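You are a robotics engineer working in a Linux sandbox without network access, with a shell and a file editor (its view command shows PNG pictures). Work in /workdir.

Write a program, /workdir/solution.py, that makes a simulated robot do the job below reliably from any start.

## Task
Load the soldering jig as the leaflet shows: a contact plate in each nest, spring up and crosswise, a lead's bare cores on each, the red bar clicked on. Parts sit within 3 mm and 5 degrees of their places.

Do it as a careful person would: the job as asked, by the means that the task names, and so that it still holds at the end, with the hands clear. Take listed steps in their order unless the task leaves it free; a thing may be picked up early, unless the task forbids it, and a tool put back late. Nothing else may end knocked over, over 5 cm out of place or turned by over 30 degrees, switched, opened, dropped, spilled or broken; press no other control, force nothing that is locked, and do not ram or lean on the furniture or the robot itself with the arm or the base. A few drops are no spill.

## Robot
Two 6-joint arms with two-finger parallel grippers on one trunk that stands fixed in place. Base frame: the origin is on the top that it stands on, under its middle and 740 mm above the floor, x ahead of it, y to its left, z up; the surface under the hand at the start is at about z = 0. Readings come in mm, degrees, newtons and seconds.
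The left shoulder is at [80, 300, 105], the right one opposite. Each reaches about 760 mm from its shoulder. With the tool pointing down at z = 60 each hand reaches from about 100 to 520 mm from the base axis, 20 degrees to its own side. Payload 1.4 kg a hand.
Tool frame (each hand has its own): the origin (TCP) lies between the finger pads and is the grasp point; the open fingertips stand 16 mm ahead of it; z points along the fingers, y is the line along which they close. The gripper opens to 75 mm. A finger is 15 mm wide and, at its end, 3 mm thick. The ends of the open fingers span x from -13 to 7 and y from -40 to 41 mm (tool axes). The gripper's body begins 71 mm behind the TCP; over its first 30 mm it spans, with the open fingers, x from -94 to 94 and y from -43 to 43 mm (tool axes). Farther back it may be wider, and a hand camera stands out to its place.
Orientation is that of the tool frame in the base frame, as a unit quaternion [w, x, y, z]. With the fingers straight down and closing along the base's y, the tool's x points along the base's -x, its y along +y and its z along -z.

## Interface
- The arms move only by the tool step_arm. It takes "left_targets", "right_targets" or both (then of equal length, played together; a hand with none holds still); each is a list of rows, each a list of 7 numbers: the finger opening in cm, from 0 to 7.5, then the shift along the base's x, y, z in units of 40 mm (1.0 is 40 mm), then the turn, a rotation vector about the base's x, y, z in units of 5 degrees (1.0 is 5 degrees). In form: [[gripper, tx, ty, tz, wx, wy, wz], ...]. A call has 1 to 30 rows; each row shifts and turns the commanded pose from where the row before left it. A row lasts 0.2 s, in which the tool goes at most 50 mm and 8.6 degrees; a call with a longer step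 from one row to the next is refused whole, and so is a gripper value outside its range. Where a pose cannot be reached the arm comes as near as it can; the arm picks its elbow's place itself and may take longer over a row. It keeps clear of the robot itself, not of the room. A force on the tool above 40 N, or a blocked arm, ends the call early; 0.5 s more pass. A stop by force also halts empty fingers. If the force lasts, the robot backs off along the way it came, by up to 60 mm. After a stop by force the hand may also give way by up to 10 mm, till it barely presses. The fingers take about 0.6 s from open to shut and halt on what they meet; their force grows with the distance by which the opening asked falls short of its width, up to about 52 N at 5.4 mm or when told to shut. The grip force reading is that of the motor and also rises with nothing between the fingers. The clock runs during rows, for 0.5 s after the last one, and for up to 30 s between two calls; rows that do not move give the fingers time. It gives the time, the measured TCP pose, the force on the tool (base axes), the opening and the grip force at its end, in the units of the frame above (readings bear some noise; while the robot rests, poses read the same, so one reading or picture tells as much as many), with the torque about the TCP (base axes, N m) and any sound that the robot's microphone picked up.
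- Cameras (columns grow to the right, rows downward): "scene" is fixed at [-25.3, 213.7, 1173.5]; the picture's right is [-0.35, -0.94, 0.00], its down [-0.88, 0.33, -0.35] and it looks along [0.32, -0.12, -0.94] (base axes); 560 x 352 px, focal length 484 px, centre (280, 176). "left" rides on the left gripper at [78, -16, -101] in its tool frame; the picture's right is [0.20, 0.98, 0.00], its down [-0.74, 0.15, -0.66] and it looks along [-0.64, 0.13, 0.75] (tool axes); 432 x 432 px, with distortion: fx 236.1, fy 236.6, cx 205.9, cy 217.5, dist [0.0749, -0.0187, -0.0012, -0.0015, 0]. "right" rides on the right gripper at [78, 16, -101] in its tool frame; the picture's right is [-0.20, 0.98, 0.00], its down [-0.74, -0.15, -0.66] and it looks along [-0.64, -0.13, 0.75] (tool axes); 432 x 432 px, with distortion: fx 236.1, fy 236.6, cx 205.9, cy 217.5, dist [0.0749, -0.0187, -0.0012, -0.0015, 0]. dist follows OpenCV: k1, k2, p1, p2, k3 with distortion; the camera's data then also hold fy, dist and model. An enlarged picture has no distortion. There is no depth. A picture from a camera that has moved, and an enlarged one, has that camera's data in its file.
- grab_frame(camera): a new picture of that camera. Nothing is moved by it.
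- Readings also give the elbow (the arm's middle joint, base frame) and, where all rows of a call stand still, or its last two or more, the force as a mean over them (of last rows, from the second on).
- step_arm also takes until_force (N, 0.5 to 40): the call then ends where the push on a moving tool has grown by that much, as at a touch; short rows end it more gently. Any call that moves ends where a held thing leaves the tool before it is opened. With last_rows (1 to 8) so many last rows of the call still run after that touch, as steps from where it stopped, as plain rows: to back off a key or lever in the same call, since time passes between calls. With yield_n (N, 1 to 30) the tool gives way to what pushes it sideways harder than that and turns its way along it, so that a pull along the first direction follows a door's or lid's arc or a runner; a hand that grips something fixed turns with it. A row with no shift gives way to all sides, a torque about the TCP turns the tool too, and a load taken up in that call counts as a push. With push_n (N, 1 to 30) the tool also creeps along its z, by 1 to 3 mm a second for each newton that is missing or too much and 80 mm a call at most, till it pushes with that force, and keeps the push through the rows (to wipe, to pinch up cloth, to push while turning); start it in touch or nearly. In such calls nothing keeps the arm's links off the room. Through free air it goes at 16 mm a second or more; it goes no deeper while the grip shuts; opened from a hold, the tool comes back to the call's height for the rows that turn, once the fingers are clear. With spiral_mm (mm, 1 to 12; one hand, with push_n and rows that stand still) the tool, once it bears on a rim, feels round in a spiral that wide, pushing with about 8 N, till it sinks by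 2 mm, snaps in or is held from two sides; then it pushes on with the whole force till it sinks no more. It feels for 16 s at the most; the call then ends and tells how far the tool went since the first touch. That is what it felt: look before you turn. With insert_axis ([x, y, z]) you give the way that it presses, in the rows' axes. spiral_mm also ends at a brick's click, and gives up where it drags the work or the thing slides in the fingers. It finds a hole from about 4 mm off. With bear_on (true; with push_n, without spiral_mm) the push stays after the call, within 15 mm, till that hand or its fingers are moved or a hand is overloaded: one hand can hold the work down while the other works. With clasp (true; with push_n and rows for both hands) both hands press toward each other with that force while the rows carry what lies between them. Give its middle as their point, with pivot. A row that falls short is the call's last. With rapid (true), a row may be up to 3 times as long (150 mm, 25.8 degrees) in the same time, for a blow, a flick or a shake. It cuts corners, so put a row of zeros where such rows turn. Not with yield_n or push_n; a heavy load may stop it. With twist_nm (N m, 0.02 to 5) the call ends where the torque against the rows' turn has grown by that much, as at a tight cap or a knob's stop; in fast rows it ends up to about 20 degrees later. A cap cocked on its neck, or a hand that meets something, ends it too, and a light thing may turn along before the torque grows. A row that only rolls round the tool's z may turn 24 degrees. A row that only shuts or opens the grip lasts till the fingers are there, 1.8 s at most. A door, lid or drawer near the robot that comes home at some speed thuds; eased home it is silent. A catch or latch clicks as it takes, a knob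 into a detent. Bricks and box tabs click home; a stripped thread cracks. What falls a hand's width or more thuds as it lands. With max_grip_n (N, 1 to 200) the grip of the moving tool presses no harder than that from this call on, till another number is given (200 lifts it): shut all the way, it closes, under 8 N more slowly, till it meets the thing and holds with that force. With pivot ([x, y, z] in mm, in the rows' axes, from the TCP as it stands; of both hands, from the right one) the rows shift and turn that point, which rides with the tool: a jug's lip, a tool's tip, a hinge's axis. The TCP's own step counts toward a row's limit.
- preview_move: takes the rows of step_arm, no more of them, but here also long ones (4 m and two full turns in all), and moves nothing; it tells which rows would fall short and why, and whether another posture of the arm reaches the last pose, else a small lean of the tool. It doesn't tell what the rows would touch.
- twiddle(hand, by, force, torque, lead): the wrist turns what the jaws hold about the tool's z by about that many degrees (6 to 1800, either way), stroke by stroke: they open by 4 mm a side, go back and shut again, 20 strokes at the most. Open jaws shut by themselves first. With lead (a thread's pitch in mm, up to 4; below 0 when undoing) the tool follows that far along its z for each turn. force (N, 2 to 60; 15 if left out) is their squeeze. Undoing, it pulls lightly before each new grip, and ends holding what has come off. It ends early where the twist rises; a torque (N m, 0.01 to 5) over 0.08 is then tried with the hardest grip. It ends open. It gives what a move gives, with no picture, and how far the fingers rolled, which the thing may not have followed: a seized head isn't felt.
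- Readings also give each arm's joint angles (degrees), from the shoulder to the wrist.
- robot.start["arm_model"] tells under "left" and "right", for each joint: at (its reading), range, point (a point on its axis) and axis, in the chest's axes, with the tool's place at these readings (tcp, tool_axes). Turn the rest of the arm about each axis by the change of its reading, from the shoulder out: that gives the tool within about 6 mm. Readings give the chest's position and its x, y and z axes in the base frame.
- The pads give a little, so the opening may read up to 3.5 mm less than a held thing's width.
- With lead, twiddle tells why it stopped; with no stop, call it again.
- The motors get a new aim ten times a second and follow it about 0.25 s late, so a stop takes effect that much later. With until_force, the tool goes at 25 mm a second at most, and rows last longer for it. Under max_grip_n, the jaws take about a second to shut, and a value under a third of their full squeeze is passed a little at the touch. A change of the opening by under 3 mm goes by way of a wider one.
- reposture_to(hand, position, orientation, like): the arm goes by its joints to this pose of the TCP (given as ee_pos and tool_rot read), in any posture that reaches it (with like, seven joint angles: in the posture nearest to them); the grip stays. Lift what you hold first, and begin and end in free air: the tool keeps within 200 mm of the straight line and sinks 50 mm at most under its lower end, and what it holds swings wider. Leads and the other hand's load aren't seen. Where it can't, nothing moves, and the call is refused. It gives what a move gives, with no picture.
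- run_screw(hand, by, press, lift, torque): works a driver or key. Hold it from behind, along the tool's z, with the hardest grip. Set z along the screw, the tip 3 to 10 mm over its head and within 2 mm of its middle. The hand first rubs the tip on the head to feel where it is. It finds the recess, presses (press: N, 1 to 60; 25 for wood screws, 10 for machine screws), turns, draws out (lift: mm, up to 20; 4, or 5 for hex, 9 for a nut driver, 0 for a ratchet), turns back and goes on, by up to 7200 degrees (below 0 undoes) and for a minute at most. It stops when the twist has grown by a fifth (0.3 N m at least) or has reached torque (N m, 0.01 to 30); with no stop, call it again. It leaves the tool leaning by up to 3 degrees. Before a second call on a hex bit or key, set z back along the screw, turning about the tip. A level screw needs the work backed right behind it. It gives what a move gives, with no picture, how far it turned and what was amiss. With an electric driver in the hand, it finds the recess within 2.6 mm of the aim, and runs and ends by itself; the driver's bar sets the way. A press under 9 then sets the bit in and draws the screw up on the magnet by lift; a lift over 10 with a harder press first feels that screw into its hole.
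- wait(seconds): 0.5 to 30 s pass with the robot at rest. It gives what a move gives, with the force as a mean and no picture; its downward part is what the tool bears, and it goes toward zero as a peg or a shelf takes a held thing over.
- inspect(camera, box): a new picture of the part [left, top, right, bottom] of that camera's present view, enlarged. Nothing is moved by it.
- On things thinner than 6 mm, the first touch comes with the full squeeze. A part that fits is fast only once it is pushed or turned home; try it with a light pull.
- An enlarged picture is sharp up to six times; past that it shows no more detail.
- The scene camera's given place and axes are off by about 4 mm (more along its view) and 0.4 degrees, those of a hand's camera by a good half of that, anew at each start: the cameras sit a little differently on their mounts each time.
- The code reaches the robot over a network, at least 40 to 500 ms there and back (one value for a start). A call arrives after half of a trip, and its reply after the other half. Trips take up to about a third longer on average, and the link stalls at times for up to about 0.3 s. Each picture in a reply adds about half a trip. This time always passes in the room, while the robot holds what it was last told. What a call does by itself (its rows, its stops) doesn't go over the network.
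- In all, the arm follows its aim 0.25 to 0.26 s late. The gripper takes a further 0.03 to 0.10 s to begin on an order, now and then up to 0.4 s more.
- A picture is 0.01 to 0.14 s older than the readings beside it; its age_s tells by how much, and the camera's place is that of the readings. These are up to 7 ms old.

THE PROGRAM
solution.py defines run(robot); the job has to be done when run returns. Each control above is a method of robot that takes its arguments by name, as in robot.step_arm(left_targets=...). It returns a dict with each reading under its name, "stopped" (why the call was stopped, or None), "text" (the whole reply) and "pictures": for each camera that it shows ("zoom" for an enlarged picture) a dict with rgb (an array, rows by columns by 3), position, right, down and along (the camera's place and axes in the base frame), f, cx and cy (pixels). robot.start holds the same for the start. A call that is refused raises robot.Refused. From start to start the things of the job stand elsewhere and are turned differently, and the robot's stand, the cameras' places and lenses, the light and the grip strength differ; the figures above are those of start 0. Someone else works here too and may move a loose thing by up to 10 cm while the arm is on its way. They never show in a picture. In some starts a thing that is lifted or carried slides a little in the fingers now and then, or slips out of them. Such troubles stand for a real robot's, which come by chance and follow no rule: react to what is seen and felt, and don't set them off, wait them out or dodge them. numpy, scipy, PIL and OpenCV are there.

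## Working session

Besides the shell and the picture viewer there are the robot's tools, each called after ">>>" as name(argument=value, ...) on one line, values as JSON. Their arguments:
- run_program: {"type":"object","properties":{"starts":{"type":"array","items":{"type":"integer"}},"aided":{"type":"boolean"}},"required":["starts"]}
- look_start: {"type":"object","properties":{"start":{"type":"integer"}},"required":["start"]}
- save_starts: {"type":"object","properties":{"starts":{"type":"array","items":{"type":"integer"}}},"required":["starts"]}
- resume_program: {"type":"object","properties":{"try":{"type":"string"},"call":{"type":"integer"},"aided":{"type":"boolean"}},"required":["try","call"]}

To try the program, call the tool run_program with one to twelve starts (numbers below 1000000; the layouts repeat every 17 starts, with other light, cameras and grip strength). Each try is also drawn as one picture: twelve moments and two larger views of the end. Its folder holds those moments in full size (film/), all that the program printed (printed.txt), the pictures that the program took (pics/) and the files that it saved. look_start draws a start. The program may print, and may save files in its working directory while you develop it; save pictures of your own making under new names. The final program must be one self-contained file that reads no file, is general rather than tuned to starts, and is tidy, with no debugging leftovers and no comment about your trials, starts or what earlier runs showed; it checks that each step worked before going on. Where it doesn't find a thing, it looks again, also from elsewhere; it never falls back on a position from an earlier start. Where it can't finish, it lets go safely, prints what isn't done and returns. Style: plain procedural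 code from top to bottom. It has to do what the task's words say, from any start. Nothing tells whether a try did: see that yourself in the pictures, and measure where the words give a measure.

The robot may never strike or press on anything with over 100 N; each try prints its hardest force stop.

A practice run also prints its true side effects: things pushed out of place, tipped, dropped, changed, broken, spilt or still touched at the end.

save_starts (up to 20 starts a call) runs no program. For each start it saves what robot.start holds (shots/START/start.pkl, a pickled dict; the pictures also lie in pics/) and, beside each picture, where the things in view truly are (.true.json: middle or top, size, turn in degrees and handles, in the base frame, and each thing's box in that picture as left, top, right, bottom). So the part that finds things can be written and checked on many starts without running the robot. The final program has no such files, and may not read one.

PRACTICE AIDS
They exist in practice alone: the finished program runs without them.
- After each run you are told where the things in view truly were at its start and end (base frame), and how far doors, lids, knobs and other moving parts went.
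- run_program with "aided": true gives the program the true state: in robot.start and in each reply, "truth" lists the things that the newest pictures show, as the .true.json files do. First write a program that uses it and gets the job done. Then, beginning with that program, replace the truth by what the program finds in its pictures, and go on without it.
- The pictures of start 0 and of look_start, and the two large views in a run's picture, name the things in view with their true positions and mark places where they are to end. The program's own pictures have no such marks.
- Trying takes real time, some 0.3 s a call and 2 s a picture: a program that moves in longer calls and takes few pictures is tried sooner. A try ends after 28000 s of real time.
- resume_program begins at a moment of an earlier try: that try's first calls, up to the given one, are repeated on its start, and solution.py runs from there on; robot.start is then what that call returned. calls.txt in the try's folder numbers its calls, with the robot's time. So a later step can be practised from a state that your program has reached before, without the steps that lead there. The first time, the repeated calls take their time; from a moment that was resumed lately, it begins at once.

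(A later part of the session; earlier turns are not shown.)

```bash
cd /workdir; cat src/p8_kinds.py src/pa_main.py
```

```text
# ---------------------------------------------------------------------------------------------
# The three kinds of parts: how they look from above, how to hold them and where they belong

def cloud(*boxes):
    """Points all through some boxes, each given by two corners."""
    grids = [np.meshgrid(*[np.linspace(low, high, int((high - low) / 4) + 2)
                           for low, high in zip(*box)]) for box in boxes]
    return np.vstack([np.stack(grid, -1).reshape(-1, 3) for grid in grids])


def circle(centre, radius, count):
    return ring(centre, radius, count, ANY)[:, :3]


def grasp(tips, yaw, pitch, opening, widths, focus, effort=0.0, final=True):
    """A grasp in the part's frame. The fingers reach down to tips and shut to a width within
    widths; the camera watches focus. Only a final grasp may set the part in its place."""
    hand = hand_pose((0, 0, 0), yaw, pitch)
    shift = tips - point_of(hand, (0.5, 0, TIP_Z - 4))
    shift[2] = tips[2] - carry(hand, finger_points(0))[:, 2].min()
    return SimpleNamespace(hand=pose(shift) @ hand, opening=opening, widths=widths, focus=focus,
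                           effort=effort + (pitch / 25) ** 2, final=final)


def shot(focus, viewpoints, zoom, yaws=range(0, 360, 15), pitches=(-15, 0, 15, 30), leeway=0):
    """How to photograph a point of a part. Each viewpoint, the point's place in the tool frame,
    gives one picture. The hand may have any of the yaws and pitches; where room is tight, it may
    stand off by the leeway."""
    hands = [hand_pose((0, 0, 0), yaw, pitch) for yaw in yaws for pitch in pitches]
    if leeway:
        draws = RANDOM.uniform((-1, -1, -0.3, 0, -30), (1, 1, 0.3, 360, 40), (500, 5))
        hands += [hand_pose(leeway * draw[:3], *draw[3:]) for draw in draws]
    return SimpleNamespace(focus=focus, viewpoints=np.array(viewpoints, float), zoom=zoom,
                           hands=np.array(hands))


# Of a kind: template and yaws serve to spot it on the map. points fill it, hull are its lowest
# points, and lying is its pose on a table, from which it may be turned by sway. search and check
# are the shots of it loose and placed. way_in leads it to a place, in the jig's axes, once its
# keys stand right; limits are the least and the most by which it may differ from that place.
PITCHES, RIM_PITCHES = (-30, -20, -10, 0, 10, 20, 28, 35), (-40, -33, -20, 0, 20, 33, 39, 44)
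PLATE = SimpleNamespace(
    name="plate", count=5, shape=plate_shape, locate=locate_plate, middle=np.array([0, 0, 1.5]),
    template=lambda x, y: np.select([np.hypot(x, y) < 11.5, abs(np.hypot(x, y) - 19) < 3], [1, -1]),
    yaws=[0],
    points=np.vstack([cloud(CROSSBAR, ((-8, -8, 0), (8, 8, 3))), circle((0, 0, 3), 13, 16)]),
    hull=np.vstack([circle((0, 0, 0), DISC_RADIUS, 12), CROSSBAR]),
    lying=np.eye(4), sway=(3, 3, 3), zoom=4, keys=[(0, 0, 0)],
    search=shot((0, 0, 1.5), [(15, 0, 70)], 4, leeway=50),
    check=shot((0, 0, 1.5), [(15, 0, 70)], 4),
    grasps=[grasp((SPRING_X, 0, 5.8), yaw, pitch, opening, (0.3, 3), (0, 0, 5), effort)
            for yaw in (-90, 90) for pitch in PITCHES for opening, effort in ((12, 0), (7, 2))],
    places=pose([(NEST_X, lane, NEST_FLOOR) for lane in LANES], (0, 0, 180)),
    way_in=[(0, 0, 8), (0, 0, -2.5)],
    limits=[(-2.8, -2.8, -3, -1.6, -1.6, -3), (2.8, 2.8, 2.7, 1.6, 1.6, 3)])
LEAD = SimpleNamespace(
    name="lead", count=5, shape=lead_shape, locate=locate_lead, middle=np.array([82.0, 0, 0]),
    template=lambda x, y: (x < 86) * np.select([y < 2.5, abs(y - 9) < 2], [1, -1]),
    yaws=range(0, 180, 3),
    points=cloud(((-38, -10, 0), (-16, 10, 2)), ((-16, -4, 0), (4, 4, 5)),
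                 ((4, -2, 0), (208, 2, 3))),
    hull=np.array([(-38, -11, -2), (-38, 11, -2), (0, 0, -6.5), (208, -5, -1), (208, 5, -1)]
                  + [(x, 0, -3) for x in range(10, 200, 10)]),
    lying=pose((0, 0, 6.5), (0, 1.2, 0)), sway=(0.2, 0.8, 1), zoom=2, keys=[(0, 0, 0), (136, 0, 0)],
    search=shot((82, 0, 0), [(-15, 0, 110), (45, 0, 110)], 1, leeway=110),
    check=shot((0, 0, 0), [(8, 0, 62)], 3.5, (-105, -90, -75, 75, 90, 105), (15, 25)),
    grasps=[grasp((x, 0, -5.3), yaw, pitch, opening, (3.5, 7.5), (focus, 0, 0), effort)
            for x, yaw, focus, opening, effort in (
                (56, 0, 16, 16, 0), (46, 0, 10, 16, 0.5), (65, 0, 20, 12, 2.5),
                (112, 180, 150, 16, 2), (100, 180, 140, 12, 4))
            for pitch in PITCHES],
    places=pose([(-92.8, lane, 29) for lane in LANES]),
    way_in=[(-1.7, 0, 12), (-1.7, 0, 4.5), (3, 0, 4), (2.5, 0, -3)],
    limits=[(-2.1, -2.5, -4, -12, -2, -1.5), (4, 2.5, 1.65, 12, 2, 1.5)])
BAR = SimpleNamespace(
    name="bar", count=1, shape=bar_shape, locate=locate_bar, middle=np.array([0, 0, 12.0]),
    template=lambda x, y: np.select([(x < 146) & (y < 10), (x < 156) & (y < 22)], [1, -1]),
    yaws=range(0, 180, 3),
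    points=cloud(BEAM, HANDLE),
    hull=np.array([(x, y, 0) for x in np.linspace(-146, 146, 30) for y in (-11, 11)]),
    lying=np.eye(4), sway=(1, 0.7, 1), zoom=2, keys=[(-POST_Y, 0, 0), (POST_Y, 0, 0)],
    search=shot((0, 0, 12), [(-15, 0, 120), (45, 0, 120)], 1, leeway=110),
    grasps=[grasp((0, 0, 12.5), yaw, pitch, 28, (11, 19), (focus, 0, 15), abs(pitch) / 15)
            for yaw, focus in ((0, -40), (180, 40)) for pitch in PITCHES]
    + [grasp((x, 0, 1.5), yaw, pitch, 34, (17, 24), (focus, 0, 10), 5, final=False)
       for x, yaw, focus in ((-90, 0, -130), (70, 0, 30), (90, 180, 130), (-70, 180, -30))
       for pitch in (-25, 0, 20, 35)],
    places=pose((POST_X, 0, POST_TOP), [(0, 0, -90), (0, 0, 90)]),
    way_in=[(0, 0, 23), (0, -3, 16), (0, 3, 14), (0, 0, 8), (0, 0, -1)],
    limits=[(-3, -5, -4, -2, -4, -2), (3, 5, 4, 2, 4, 2)])
KINDS = [PLATE, LEAD, BAR]


# ---------------------------------------------------------------------------------------------
# Planning

def backed_off(hand):
    """Hand poses drawn back as steeply upward as the plane of the pads allows."""
    closing = hand[..., :3, 1]
    return pose(HOVER * unit((0, 0, 1) - closing * closing[..., 2:] + 1e-9)) @ hand


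def effort_of(arm, hands, opening, room):
    """How awkward it is to work the fingers at these hand poses; infinite if it can't be done."""
    effort = np.full(len(hands), np.inf)
    reach = level_distance(carry(hands, [WRIST])[:, 0], shoulders(arm)[0])
    near = np.flatnonzero((reach < 540) & (tilt_of(hands) > 125))
    if len(near):
        q, usable = solve(arm, hands[near])
        above, free = solve(arm, backed_off(hands[near]), q, rounds=4)
        fingers = carry(hands[near], finger_points(opening))
        gap = gaps_round(arm, q, room, BODY).min(0)
        usable &= free & (gap > 3) & (height_over(room.fixed, fingers) > -6)
        strain = (12 / np.minimum(spare(arm, q), spare(arm, above)).clip(1)
                  + (55 - above[:, 2]).clip(0) / 6 + (q[:, 2] - 135).clip(0) / 3)
        crowding = ((15 - gap).clip(0) / 4 + (-height_over(room.loose, fingers)).clip(0) / 2
                    + (-2 - height_over(room.close, fingers)).clip(0, 10) / 5)
        effort[near] = np.where(usable, strain + crowding, np.inf)
    return effort


def efforts(job, grasps, poses, room):
    """Effort by arm, grasp and pose of the part. It counts if a comb hides the part."""
    def effort(arm, way):
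        eyes = (backed_off(poses @ way.hand) @ arm.camera)[:, None, :3, 3]
        hidden = behind_comb(carry(poses, way.focus + circle((0, 0, -2), 10, 8)), eyes).mean(1)
        return effort_of(arm, poses @ way.hand, way.opening, room) + way.effort + 12 * hidden

    return np.array([[effort(arm, way) for way in grasps] for arm in job.arms])


def free_spots(job, kind, lying, room, count):
    """Poses in which a part could be laid down, lying so, clear of everything. Half of them are
    drawn from between the arms. A plate may also lie on the jig's base."""
    draws = RANDOM.uniform((-260, -640, 0, 0, 0, -180), (140, 640, 0, 0, 0, 180), (20000, 6))
    draws[::2, 1] = RANDOM.normal(stand(job.arms[0])[1, 3], 130, 10000)
    if kind is PLATE:
        draws[:, 2] = BASE_TOP * (np.abs(draws[:, :2]) + 20 < BASE_HALF).all(1)
    spots = pose(draws[:, :3], draws[:, 3:]) @ pose(-kind.middle * (1, 1, 0)) @ lying
    points = carry(spots, kind.hull)
    cells = map_cells(points)
    clear = (widened(room.everything, 16)[cells] == draws[:, 2:3]) & ~job.unseen[cells]
    return spots[(clear & on_table(job, points)).all(1)][:count]


def can_carry(arm, thing, way, target, room):
    """Whether there is a clear route for a part from where it lies to a target."""
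    start, goal = solve(arm, raised(np.array([thing.pose, target]), HOVER) @ way.hand)[0]
    laden = altered(arm, q=start, held=thing, grip=inverse(way.hand), opening=0)
    return find_route(laden, goal, room) is not None


def plan(job, thing, goals, grasps, lying, direct=True):
    """The next move that brings a part toward one of the goals: arm, grasp, target, and the goal's
    number if the target is one. Where no grasp serves both ends, the target is a spot between."""
    room = obstacles(job, thing)
    taking = efforts(job, grasps, thing.pose[None], room)
    if np.isinf(taking.min()) or not len(goals):
        return None
    taking += RANDOM.uniform(0, 2 * thing.failures, taking.shape)
    placing = efforts(job, grasps, goals, room) + (tilt_of(goals) / 25) ** 2
    placing[:, [not way.final for way in grasps]] = np.inf
    total, targets = taking + placing + (0 if direct else np.inf), goals
    if total.min() > 14:
        spots = free_spots(job, thing.kind, lying, room, 600)
        laying, onward = efforts(job, grasps, spots, room), placing.min(2, keepdims=True)
        for _ in range(3):
            by_spot = laying + (laying + onward).min((0, 1)) + 5
            onward = np.minimum(onward, by_spot.min(2, keepdims=True, initial=np.inf))
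        by_spot += level_distance(spots[:, :3, 3], thing.pose[:3, 3]) / 400
        total = np.concatenate([total, taking + by_spot], 2)
        targets = np.concatenate([goals, spots])
    for _ in range(15):
        if np.isinf(total.min()):
            break
        arm, way, target = np.unravel_index(total.argmin(), total.shape)
        note("  option", arm, way, target, total.min())
        if can_carry(job.arms[arm], thing, grasps[way], targets[target], room):
            return SimpleNamespace(arm=job.arms[arm], grasp=grasps[way], target=targets[target],
                                   goal=target if target < len(goals) else None)
        note("cannot carry")
        total[arm, :, target] += 3
        total[arm, way, target] = np.inf
    return None


def rim_grasps(T, hinge, swings):
    """Grasps across the disc of a plate that lies at T: along its level diameter, the hinge, or
    swung from there about the disc's axis."""
    middle, floor, grasps = point_of(T, PLATE.middle), carry(T, PLATE.hull)[:, 2].min(), []
    for swing, side, pitch in itertools.product(swings, (-90, 90), RIM_PITCHES):
        hand = nudged(hand_pose(middle, bearing_of(hinge) + side, pitch),
                      np.r_[0, 0, 0, swing * T[:3, 2]]) @ pose((0, 0, 5 - TIP_Z))
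        hand = raised(hand, max(0, floor - 0.7 - carry(hand, finger_points(30))[:, 2].min()))
        grasps.append(SimpleNamespace(hand=inverse(T) @ hand, opening=38, widths=(22, 30),
                                      focus=PLATE.middle, effort=(pitch / 45) ** 2, final=True))
    return grasps


def plan_by_rim(job, thing):
    """A move that takes a tipped or far plate by its rim and sets it down near by, where it
    falls upright."""
    T, room, middle = thing.pose, obstacles(job, thing), point_of(thing.pose, PLATE.middle)
    outward = min(middle - shoulders(job.arms[0]), key=np.linalg.norm)
    hinge = unit(np.cross(T[:3, 2] if tilt_of(T) > 12 else outward, (0, 0, 1)) + 1e-9)
    attitudes = [pose(turn=hinge * (tilt_of(T) - tilt)) @ pose(-middle) @ T
                 for tilt in (tilt_of(T), 0, 25, 45, 56, 64)]
    lying, *leaning = [raised(A, -carry(A, PLATE.hull)[:, 2].min()) for A in attitudes]
    goals = np.concatenate([free_spots(job, PLATE, A, room, 200) for A in leaning])
    reach = level_distance(goals[:, :3, 3], shoulders(job.arms[0])[:, None])
    goals = goals[(abs(reach - 320) < 90).any(0)]
    for swings in ((0,), (-18, 18), (-36, 36)):
        move = plan(job, thing, goals, rim_grasps(T, hinge, swings), lying)
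        if move:
            return altered(move, goal=None)
    return None


def plan_unrolling(job, thing, places, direct):
    """A move for a lead. One that has rolled is turned back by leaning the hand: as it lays it
    down and, if there is room under the lead, the other way as it takes it."""
    roll = roll_of(thing.pose)
    high = height_over(job.fixed, carry(thing.pose, [(56, 0, 0)])) > 12
    for taking, laying in ((35 * high, 35), (0, 35), (0, 20), (0, 0)):
        held = roll - np.clip(roll / 2, -taking, taking)
        left = held - np.clip(held, -laying, laying)
        grasps = [altered(way, hand=pose(turn=(-held, 0, 0)) @ way.hand) for way in LEAD.grasps]
        move = plan(job, thing, rolled(places, left), grasps, rolled(LEAD.lying, held), direct)
        if move or abs(roll) < 8:
            break
    return move


def plan_move(job, thing, places, direct):
    """The next move for a part, toward one of some places; None if there is none."""
    kind = thing.kind
    if kind is LEAD:
        return plan_unrolling(job, thing, places, direct)
    if kind is PLATE and tilt_of(thing.pose) > 50:
        return plan_by_rim(job, thing)
    move = plan(job, thing, places, kind.grasps, kind.lying, direct)
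    return plan_by_rim(job, thing) if kind is PLATE and not move else move


# ---------------------------------------------------------------------------------------------
# The job

def empty_places(job, kind):
    taken = [thing.place for thing in parts_of(job, kind, True)]
    return [place for place in range(len(kind.places)) if place not in taken]


def bring(job, thing, direct):
    """Move a part, in several moves if need be, to an empty place; if not direct, only out of the
    way. Returns whether that worked."""
    kind, empty = thing.kind, empty_places(job, thing.kind)
    for _ in range(8):
        checkpoint(job)
        move = plan_move(job, thing, kind.places[empty], direct)
        if move is None:
            return False
        note("plan", thing.kind.name, move.arm.side, move.goal, move.target[:3, 3], "tilt %.0f" % tilt_of(move.target), difference(move.grasp.hand, pose(turn=(0, 180, 0))), move.grasp.opening)
        arm, exact = move.arm, move.goal is not None
        if thing.seen_by is not arm and not examine(job, thing, [arm]):
            return False
        take_turn(job, arm)
        job.sounds.clear()
        seen = pick_up(job, arm, thing, move.grasp) and put_down(job, arm, move.target, exact)
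        if arm.held:
            let_go(job, arm)
        there = seen and np.linalg.norm(thing.pose[:3, 3] - move.target[:3, 3]) < 6
        if exact and (there or job.sounds):
            thing.place = empty[move.goal]
            if kind is BAR or confirm(job, thing):
                return True
            seen = thing.seen_by is not None
        elif seen and not direct:
            return True
        thing.failures += exact or not seen
        if not seen and not examine(job, thing, [arm]):
            return False
    return False


def in_the_way(job, kind):
    """The parts that lie where one of some kind is still to go: those of other kinds, if any."""
    wanted = KDTree(carry(kind.places[empty_places(job, kind)], kind.points).reshape(-1, 3)[:, :2])
    later = KINDS[KINDS.index(kind) + 1:]
    things = [thing for thing in job.things if (thing.place is None or thing.kind in later)
              and wanted.query(carry(thing.pose, thing.kind.points)[:, :2])[0].min() < 6]
    return [thing for thing in things if thing.kind is not kind] or things


def load(job, kind):
    """Bring all parts of one kind to their places. Returns whether that worked."""
    surveys, lost = 0, False
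    for _ in range(70):
        placed, loose = parts_of(job, kind, True), parts_of(job, kind, False)
        if len(placed) == kind.count:
            return True
        if not loose or lost and len(placed + loose) < kind.count:
            if surveys == 7:
                return False
            spot_parts(job, survey(job, RANDOM.uniform(-1, 1)))
            surveys, lost = surveys + 1, False
            continue
        blocking = in_the_way(job, kind)
        unchecked = [thing for thing in blocking if not thing.seen_by]
        thing = max(unchecked or blocking or loose, key=lambda thing: thing.score)
        thing.place = None
        if thing.seen_by:
            done = bring(job, thing, thing.kind is kind and len(blocking) < 2)
        else:
            done = examine(job, thing, job.arms)
        if not done:
            job.things, lost = [other for other in job.things if other is not thing], True
    return False


def clear_hands(job):
    for arm in job.arms:
        if arm.held:
            let_go(job, arm)
        park(job, arm)


def load_jig(job):
    """Load the jig, going back wherever a step has not held. Returns what is not done, or None."""
    for _ in range(5):
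        for kind in (PLATE, LEAD):
            if not load(job, kind):
                return f"not every {kind.name} is in its place, and the bar is not on"
        note("LOADED")
        checkpoint(job)
        plates, leads = parts_of(job, PLATE, True), parts_of(job, LEAD, True)
        if not all([confirm(job, thing, 1.4) for thing in plates + leads]):
            continue
        if not load(job, BAR):
            return "the bar is not on"
        bar = parts_of(job, BAR, True)[0]
        arm = bar.seen_by
        if not is_clicked(job.sounds):
            press_bar(job, arm)
        clear_hands(job)
        take_readings(arm, arm.robot.wait(seconds=2))
        note("CLICKED", job.sounds)
        if is_clicked(job.sounds):
            return None
        # A lead whose grommet rides on the rail lifts the bar. It is the one farthest back.
        bar.place = min(leads, key=lambda lead: lead.pose[0, 3]).place = None
    return "the bar has not clicked on"


def run(robot):
    job = new_job(robot)
    undone = "the jig was not found, so nothing is loaded"
    try:
        if set_up(job):
            spot_parts(job, survey(job) + job.views)
            undone = load_jig(job)
    except robot.Refused as refusal:
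        undone = f"the jig is not fully loaded, as a move was refused ({refusal})"
    with contextlib.suppress(robot.Refused):
        clear_hands(job)
    print(f"Not done: {undone}." if undone else "The jig is loaded and the bar has clicked on.")
```

```bash
cd /workdir; cat src/p9_handle.py src/p7_parts.py
```

```text
# ---------------------------------------------------------------------------------------------
# Looking at a part

def viewing_postures(job, arm, thing, way):
    """The handiest joint angles from which an arm takes a shot of a part, and their cost."""
    focus, points = point_of(thing.pose, way.focus), carry(thing.pose, thing.kind.hull)
    points = points[np.linalg.norm(points - focus, axis=1) < 160 / way.zoom]
    middle = way.viewpoints.mean(0)
    hands = pose(focus + np.outer(way.viewpoints[:, 0] - middle[0], thing.pose[:3, 1]))
    hands = hands[:, None] @ way.hands @ pose(-middle)
    q, usable = solve(arm, hands)
    hidden = (1 - in_sight(arm, hands, points) / len(points)
              + behind_comb(points, (hands @ arm.camera)[..., None, :3, 3]).mean(-1))
    journey = np.abs((q - arm.q) * (1, 1, 1, 1, 1, 0.4)).max(-1)
    strain = 10 / spare(arm, q).clip(1) + (55 - q[..., 2]).clip(0) / 8 + (180 - tilt_of(hands)) / 15
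    off = 8 * way.hands[:, :3, 3].any(1) + RANDOM.uniform(0, 1 + 3 * thing.failures, len(way.hands))
    over, beside = gaps_round(arm, q, obstacles(job), hand_points(arm))
    usable &= (over > 20) & (beside > 8) & (hidden < 0.9)
    cost = np.where(usable, 30 * hidden + journey / 40 + strain + off, np.inf).max(0)
    return q[:, cost.argmin()], cost.min()


def photograph(job, thing, way, arms):
    """A shot of a part by the handiest of some arms; no pictures if they can't get there."""
    (postures, cost), arm = min(((viewing_postures(job, arm, thing, way), arm) for arm in arms),
                                key=lambda option: option[0][1])
    if np.isinf(cost):
        return []
    take_turn(job, arm)
    views, arm.opening = [], 12
    for q in postures:
        if not travel(job, arm, q):
            return []
        if thing.place is not None:
            align(arm)
        views.append(look(arm, point_of(thing.pose, way.focus), way.zoom))
    return views


def recognised(result, share=0.36):
    return result.edges >= 24 and result.share > share


def parts_of(job, kind, placed):
    return [thing for thing in job.things
            if thing.kind is kind and (thing.place is not None) == placed]


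def examine(job, thing, arms):
    """Find out exactly how a loose part lies. Returns whether it was recognised."""
    for _ in range(2):
        views = photograph(job, thing, thing.kind.search, arms)
        if views:
            result = thing.kind.locate(views, thing.pose)
            note("examine", thing, result, views)
            taken = any(np.linalg.norm(result.pose[:3, 3] - other.pose[:3, 3]) < 12
                        for other in parts_of(job, thing.kind, True))
            if recognised(result) and not taken:
                thing.pose, thing.seen_by = result.pose, views[0].arm
                return True
        thing.failures += 1
    return False


def sight_part(arm, kind, T, focus, spread):
    """Fit a part that is expected at T in an enlarged picture of the point focus. The search is
    widened beyond the spread till the part fits well."""
    view, best = look(arm, point_of(T, focus), kind.zoom), None
    lever = np.eye(6)
    lever[:3, 3:] = -np.radians(np.cross(np.eye(3), T[:3, :3] @ focus)).T
    spread = lever @ spread @ lever.T
    for looseness in (1, 2, 4):
        result = fit([view], kind.shape, T, looseness ** 2 * spread, 0.25, 1 + looseness)
        if best is None or merit(result) > 1.2 * merit(best) + 0.1:
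            best = result
        if recognised(best, 0.5):
            break
    note("sight", SimpleNamespace(kind=kind, pose=T), best, [view])
    return best


def seated(kind, T, target, leeway=1.0):
    change = difference(T, target) / leeway
    return np.all((change > kind.limits[0]) & (change < kind.limits[1]))


def fit_placed(views, kind, target):
    """Fit a plate or a lead near its place. A lead may have rolled by any angle."""
    if kind is PLATE:
        return fit(views, kind.shape, target, spread_of(1.5, 1.5), 0.25, 2)
    spread = spread_of((2.5, 0.3, 1.5), (8, 0.5, 0.3))
    T = fit(views, kind.shape, target, spread, 0.25, 3).pose
    T = best_guess(views, kind.shape, rolled(T, np.arange(0, 360, 12)), spread, 0.25).pose
    return fit(views, kind.shape, T, spread, 0.25, 2)


def confirm(job, thing, leeway=1.0):
    """Look closely at a placed part. One that is not seated counts as loose again."""
    kind, target, arm, share = thing.kind, thing.kind.places[thing.place], None, 0.3
    for _ in range(2):
        views = (photograph(job, thing, kind.check, [thing.seen_by])
                 or photograph(job, thing, kind.check, job.arms))
        if views:
            result = fit_placed(views, kind, target)
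            note("confirm", SimpleNamespace(kind=kind, pose=target), result, views)
            if recognised(result, share):
                thing.pose, arm, share = result.pose, views[0].arm, 0.9 * result.share
                if seated(kind, result.pose, target, leeway):
                    return True
        thing.failures += 1
    thing.place, thing.seen_by = None, arm
    return False


# ---------------------------------------------------------------------------------------------
# Handling a part

def check_grip(arm):
    """See how the held part sits in the fingers. Returns whether it is still there."""
    tool = tool_pose(arm)
    result = sight_part(arm, arm.held.kind, tool @ arm.grip, arm.grasp.focus,
                        spread_of((1.8, 0.4, 0.9), (0.4, 2, 0.5), tool))
    if recognised(result, 0.3):
        arm.grip = inverse(tool) @ result.pose
    return arm.width > arm.grasp.widths[0] or recognised(result, 0.5)


def pick_up(job, arm, thing, way):
    """Take a part up with a grasp. Returns whether the hand then holds it."""
    arm.opening = way.opening
    if not travel(job, arm, solve(arm, backed_off(thing.pose @ way.hand))[0]):
        return False
    spread = spread_of((2.5, 2.5, 1), thing.kind.sway, thing.pose)
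    result = sight_part(arm, thing.kind, thing.pose, way.focus, spread)
    if not recognised(result, 0.34):
        return False
    thing.pose = result.pose
    hand = thing.pose @ way.hand
    for _ in range(3):
        glide(arm, hand, step=7)
        miss = (inverse(tool_pose(arm)) @ hand)[:3, 3]
        note("at grasp", miss, arm.force)
        if np.all(np.abs(miss) < (2, 1.2, 2)):
            break
    if np.abs(miss).max() > 4.5 + thing.failures:
        glide(arm, backed_off(tool_pose(arm)), settle=False)
        return False
    set_fingers(arm, 0)
    miss = (inverse(tool_pose(arm)) @ hand)[:3, 3]
    arm.held, arm.grasp, arm.grip = thing, way, pose(miss * (1, 0, 1)) @ inverse(way.hand)
    note("shut", arm.width)
    if arm.width > way.widths[1]:
        return False
    lifted = raised(tool_pose(arm), HOVER)
    on_board = widened(job.boards, 10)[map_cells(point_of(thing.pose, (-8, 0, 0)))] > 0
    if thing.kind is LEAD and on_board:
        # Spades that lie between the rack's teeth can jam there. Rocking the lead frees them.
        note("rock")
        for height, roll in ((5, 22), (11, -22)):
            glide(arm, raised(rolled(thing.pose, roll), height) @ inverse(arm.grip), settle=False)
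    glide(arm, lifted, settle=False)
    note("lifted", arm.width, arm.force)
    return check_grip(arm)


def held_pose(arm):
    return tool_pose(arm) @ arm.grip


def lower_in(arm, target):
    """Steer the held part into its place on the jig by eye."""
    kind = arm.held.kind
    entry, *way_in = pose(kind.way_in) @ target
    for _ in range(3):
        for _ in range(4):
            if not glide(arm, entry @ inverse(arm.grip)):
                return
            align(arm)
            note("hover", difference(held_pose(arm), entry))
            misses = level_distance(carry(held_pose(arm), kind.keys), carry(entry, kind.keys))
            if misses.max() < 1.3:
                break
        for _ in range(2):
            for point in way_in:
                glide(arm, point @ inverse(arm.grip), step=4)
                if is_clicked(arm.sounds):
                    return
            align(arm)
            if not check_grip(arm):
                return
            note("down", arm.force, difference(held_pose(arm), target))
            if seated(kind, held_pose(arm), target):
                return
            if held_pose(arm)[2, 3] > target[2, 3] + 7:
                break
        entry, *way_in = pose(kind.way_in + RANDOM.uniform(-1.5, 1.5, 3) * (1, 1, 0)) @ target


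def let_go(job, arm):
    """Lower the held part onto what lies under it, open the fingers and draw the hand back."""
    thing = arm.held
    gap = height_over(obstacles(job, thing).everything, carry(held_pose(arm), thing.kind.hull))
    if gap > 3 and arm.width > 0.6 * arm.grasp.widths[0]:
        glide(arm, raised(tool_pose(arm), 0.5 - gap), step=7)
    thing.pose, arm.held = held_pose(arm), None
    if gap > 3:
        thing.pose = raised(thing.pose, -height_over(job.fixed, carry(thing.pose, thing.kind.hull)))
    set_fingers(arm, max(arm.grasp.opening, arm.width + 6))
    glide(arm, backed_off(tool_pose(arm)), settle=False)


def put_down(job, arm, target, exact):
    """Carry the held part to a target and leave it there. Returns whether it is then seen."""
    thing = arm.held
    arrived = travel(job, arm, solve(arm, raised(target, HOVER + 6) @ inverse(arm.grip))[0])
    if arrived and exact:
        align(arm)
    if arrived and check_grip(arm):
        if exact:
            lower_in(arm, target)
        else:
            glide(arm, raised(target, 0.5) @ inverse(arm.grip), step=7)
    let_go(job, arm)
    if exact:
        align(arm)
    spread = spread_of((1.5, 1.5, 1), thing.kind.sway, thing.pose)
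    result = sight_part(arm, thing.kind, thing.pose, arm.grasp.focus, spread)
    if recognised(result, 0.33):
        thing.pose = result.pose
    note("left", difference(thing.pose, target))
    return recognised(result, 0.33)


def is_clicked(sounds):
    """Whether the bar has been heard to snap on, and not to pop off since."""
    return sounds[-1:] == ["snap"]


def press_bar(job, arm):
    """Press on the bar's handle with shut fingers till it clicks."""
    top = np.array([POST_X, 0, POST_TOP + HANDLE[1, 2]])
    hands = np.array([grasp(top, yaw, pitch, 0, None, None).hand
                      for pitch in (0, 10, 20, 30) for yaw in range(0, 360, 30)])
    hand = hands[np.argmin(effort_of(arm, hands, 0, obstacles(job)) + (180 - tilt_of(hands)) / 10)]
    arm.opening = 0
    if travel(job, arm, solve(arm, raised(hand, HOVER))[0]):
        align(arm)
        glide(arm, raised(hand, 6))
        for depth in range(0, 24, 3):
            if is_clicked(job.sounds) or not glide(arm, raised(hand, -depth), settle=False):
                break
            note("press", depth, tool_pose(arm)[:3, 3], arm.force)
        glide(arm, raised(hand, HOVER), settle=False)


# ---------------------------------------------------------------------------------------------
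# Finding the parts

def match(maps, template, yaws):
    """Best score of a template at each cell, over maps by height and yaws, with height and yaw."""
    size = map_points(0).shape[:2]
    offsets = CELL * np.dstack(np.meshgrid(*[fft.fftfreq(n, 1 / n) for n in size], indexing="ij"))
    spectra = {height: fft.rfft2(image) for height, image in maps.items()}
    best = np.zeros((3,) + size, np.float32)
    for yaw in yaws:
        kernel = template(*np.abs(offsets @ pose(turn=(0, 0, yaw))[:2, :2]).transpose(2, 0, 1))
        kernel = kernel / np.where(kernel > 0, (kernel > 0).sum(), (kernel < 0).sum())
        pattern = fft.rfft2(kernel.astype(np.float32))
        for height, spectrum in spectra.items():
            score = fft.irfft2(spectrum * pattern, size)
            better = score > best[0]
            best[0][better], best[1][better], best[2][better] = score[better], height, yaw
    return best


def blot(image, points, margin):
    """Set a map to zero round some points."""
    for row, column in zip(*map_cells(points)):
        cv2.circle(image, (int(column), int(row)), int(margin / CELL), 0, -1)


def on_table(job, points):
    """Whether points lie well over the table."""
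    ahead = carry(inverse(stand(job.arms[0])), points)[..., 0]
    return (points[..., 1] > TABLE_EDGE + 35) & (ahead > 125)


def spot_parts(job, views):
    """List the loose parts that the views seem to show, and map the boards.

    A part's place is the number of the place on the jig that it is in, or None. seen_by is the
    arm that has last seen exactly how it lies.
    """
    job.things = [thing for thing in job.things if thing.place is not None]
    layers = {height: from_above(views, height) for height in (4, 12, 20, 28)}
    allowed = (widened(job.fixed, 8) < 60) & on_table(job, map_points(0))
    black = {height: layer[0] * allowed for height, layer in layers.items()}
    red = {12: layers[12][1] * allowed}
    for kind, maps in ((BAR, red), (LEAD, black), (PLATE, black)):
        missing = kind.count - sum(thing.kind is kind for thing in job.things)
        if not missing:
            continue
        for thing in job.things:
            for image in maps.values():
                blot(image, carry(thing.pose, thing.kind.points), 7)
        score, heights, yaws = match(maps, kind.template, kind.yaws)
        for count in range(kind.count + 2):
            cell = np.unravel_index(score.argmax(), score.shape)
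            if score[cell] < (0.2 if count < missing else 0.45):
                break
            T = pose(map_points(heights[cell])[cell], (0, 0, yaws[cell])) @ pose(-kind.middle)
            job.things.append(SimpleNamespace(kind=kind, pose=T, place=None, seen_by=None,
                                              score=score[cell], failures=0))
            blot(score, carry(T, kind.points), 12)
    _, red, brown, weight = layers[20]
    wood = ((brown > 0.4) & (red < 0.3) & (widened(job.fixed, 8) == 0)).astype(np.uint8)
    job.boards = np.float32(BOARD_TOP) * cv2.morphologyEx(wood, cv2.MORPH_OPEN, np.ones((5, 5)))
    job.unseen = weight < 0.05


def darkest_spot(view, point):
    """The point moved sideways onto the nearest dark patch of a plate's size."""
    eye = view.pose[:3, 3]
    distance = np.linalg.norm(point - eye)
    scale = view.f / distance
    red = log_colours(view, 2)[..., 0]
    red = np.where(view.free, red, np.median(red))
    dark = cv2.GaussianBlur(red, (0, 0), 16 * scale) - cv2.GaussianBlur(red, (0, 0), 6 * scale)
    pixels = np.dstack(np.mgrid[:PICTURE, :PICTURE][::-1])
    dark *= np.exp(-((pixels - project(view, [point])) ** 2).sum(-1) / (30 * scale) ** 2)
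    pixel = pixels[np.unravel_index(dark.argmax(), dark.shape)]
    return eye + distance * unit(view.pose[:3, :3] @ np.r_[(pixel - view.centre) / view.f, 1])


def in_depth(view, point, size):
    """Spread of a pose along the camera's line of sight to a point."""
    ray = np.r_[size * unit(point - view.pose[:3, 3]), 0, 0, 0]
    return np.outer(ray, ray)


def locate_plate(views, T):
    """A plate's pose, however it lies: first its disc, then which way that faces and is turned."""
    view = views[-1]
    middle, results = darkest_spot(view, point_of(T, PLATE.middle)), []
    tipped = [(yaw, 35) for yaw in range(0, 360, 60)] + [(yaw, 85) for yaw in range(0, 180, 30)]
    for leans in ([(0, 0)], tipped):
        discs = []
        for yaw, tilt in leans:
            start = rolled(pose(middle, (0, 0, yaw)), tilt) @ pose(-PLATE.middle)
            spread = spread_of(2, (10, 10, 0.1) if tilt else 0.5, start) + in_depth(view, middle, 8)
            discs.append(fit([view], disc_shape, start, spread, 0.3, 2))
        spread = spread_of(2, 6) + in_depth(view, middle, 4)
        for disc, turn in itertools.product(sorted(discs, key=merit)[-3:], (0, 180)):
            centred = disc.pose @ pose(PLATE.middle)
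            sight_line = unit(centred[:3, 3] - view.pose[:3, 3])
            centred = nudged(centred, np.r_[0, 0, 0, turn * sight_line])
            guesses = [rolled(centred, flip) @ pose(-PLATE.middle, (0, 0, spin))
                       for flip in (0, 180) for spin in range(0, 360, 10)]
            results.append(best_guess([view], plate_shape, guesses, spread, 0.22))
        if results[0].share > 0.7:
            return results[0]
    for _ in range(2):
        best = max(results, key=merit).pose
        spread = spread_of(2, 10) + in_depth(view, middle, 5)
        results.append(fit([view], plate_shape, best, spread, 0.22, 5))
    return max(results, key=merit)


def cable_shape(eye):
    """The plain part of a lead's cable, about its middle."""
    return rod_outline(eye, (-65, 0, 0), (65, 0, 0), CABLE_RADIUS, 4, -RED)


def core_contrast(views, T):
    """How much redder the views are along a lead's red core than along its green one."""
    points = carry(T, np.linspace(CORES[..., 0, :], CORES[..., 1, :], 7, axis=2).reshape(2, -1, 3))
    contrasts = []
    for view in views:
        pixels = project(view, points)
        red, green = sample(log_colours(view, 1), pixels) @ CRIMSON
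        seen = (sample(view.free, pixels) > 0.99) & ~behind_comb(points, view.pose[:3, 3])
        contrasts += list((red - green)[seen.all(0)])
    return sum(contrasts) / max(len(contrasts), 8)


def locate_lead(views, T):
    """A lead's pose: first the line of its cable, then which end is which, then its roll.
    A dark line counts for little unless it ends in coloured cores."""
    T = T @ pose(LEAD.middle)
    T = pose(T[:3, 3], (0, 0, yaw_of(T)))
    T = fit(views, cable_shape, T, spread_of((0.1, 4, 6), (0.1, 4, 2), T), 0.4, 4).pose
    spread = spread_of((2, 1, 2), (0.4, 1, 0.5), T)
    guesses = [T @ pose((shift, 0, 0), (0, 0, turn)) @ pose(-LEAD.middle)
               for shift in np.arange(-36, 37, 2.5) for turn in (0, 180)]
    T = best_guess(views, lead_shape, guesses, spread, 0.35, 8).pose
    result = fit(views, lead_shape, T, spread, 0.3, 2)
    if core_contrast(views, result.pose) < 0.4:
        T = max(rolled(result.pose, np.arange(0, 360, 30)), key=lambda T: core_contrast(views, T))
        result = fit(views, lead_shape, T, spread, 0.3, 2)
    result.share *= np.clip(0.5 + 1.2 * core_contrast(views, result.pose), 0.5, 1.6)
    return result


def locate_bar(views, T):
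    """The bar's pose: first the line that it lies on, then where along that."""
    first = fit(views, bar_shape, T, spread_of((7, 4, 4), (1.5, 2, 1.5), T), 0.35, 4)
    guesses = first.pose @ pose(np.outer(np.arange(-75, 76, 3), (1, 0, 0)))
    T = best_guess(views, bar_shape, guesses, spread_of((2, 1, 2), (1, 1, 0.5), T), 0.35).pose
    return max(first, fit(views, bar_shape, T, spread_of(3, 1, T), 0.35, 2), key=merit)
```

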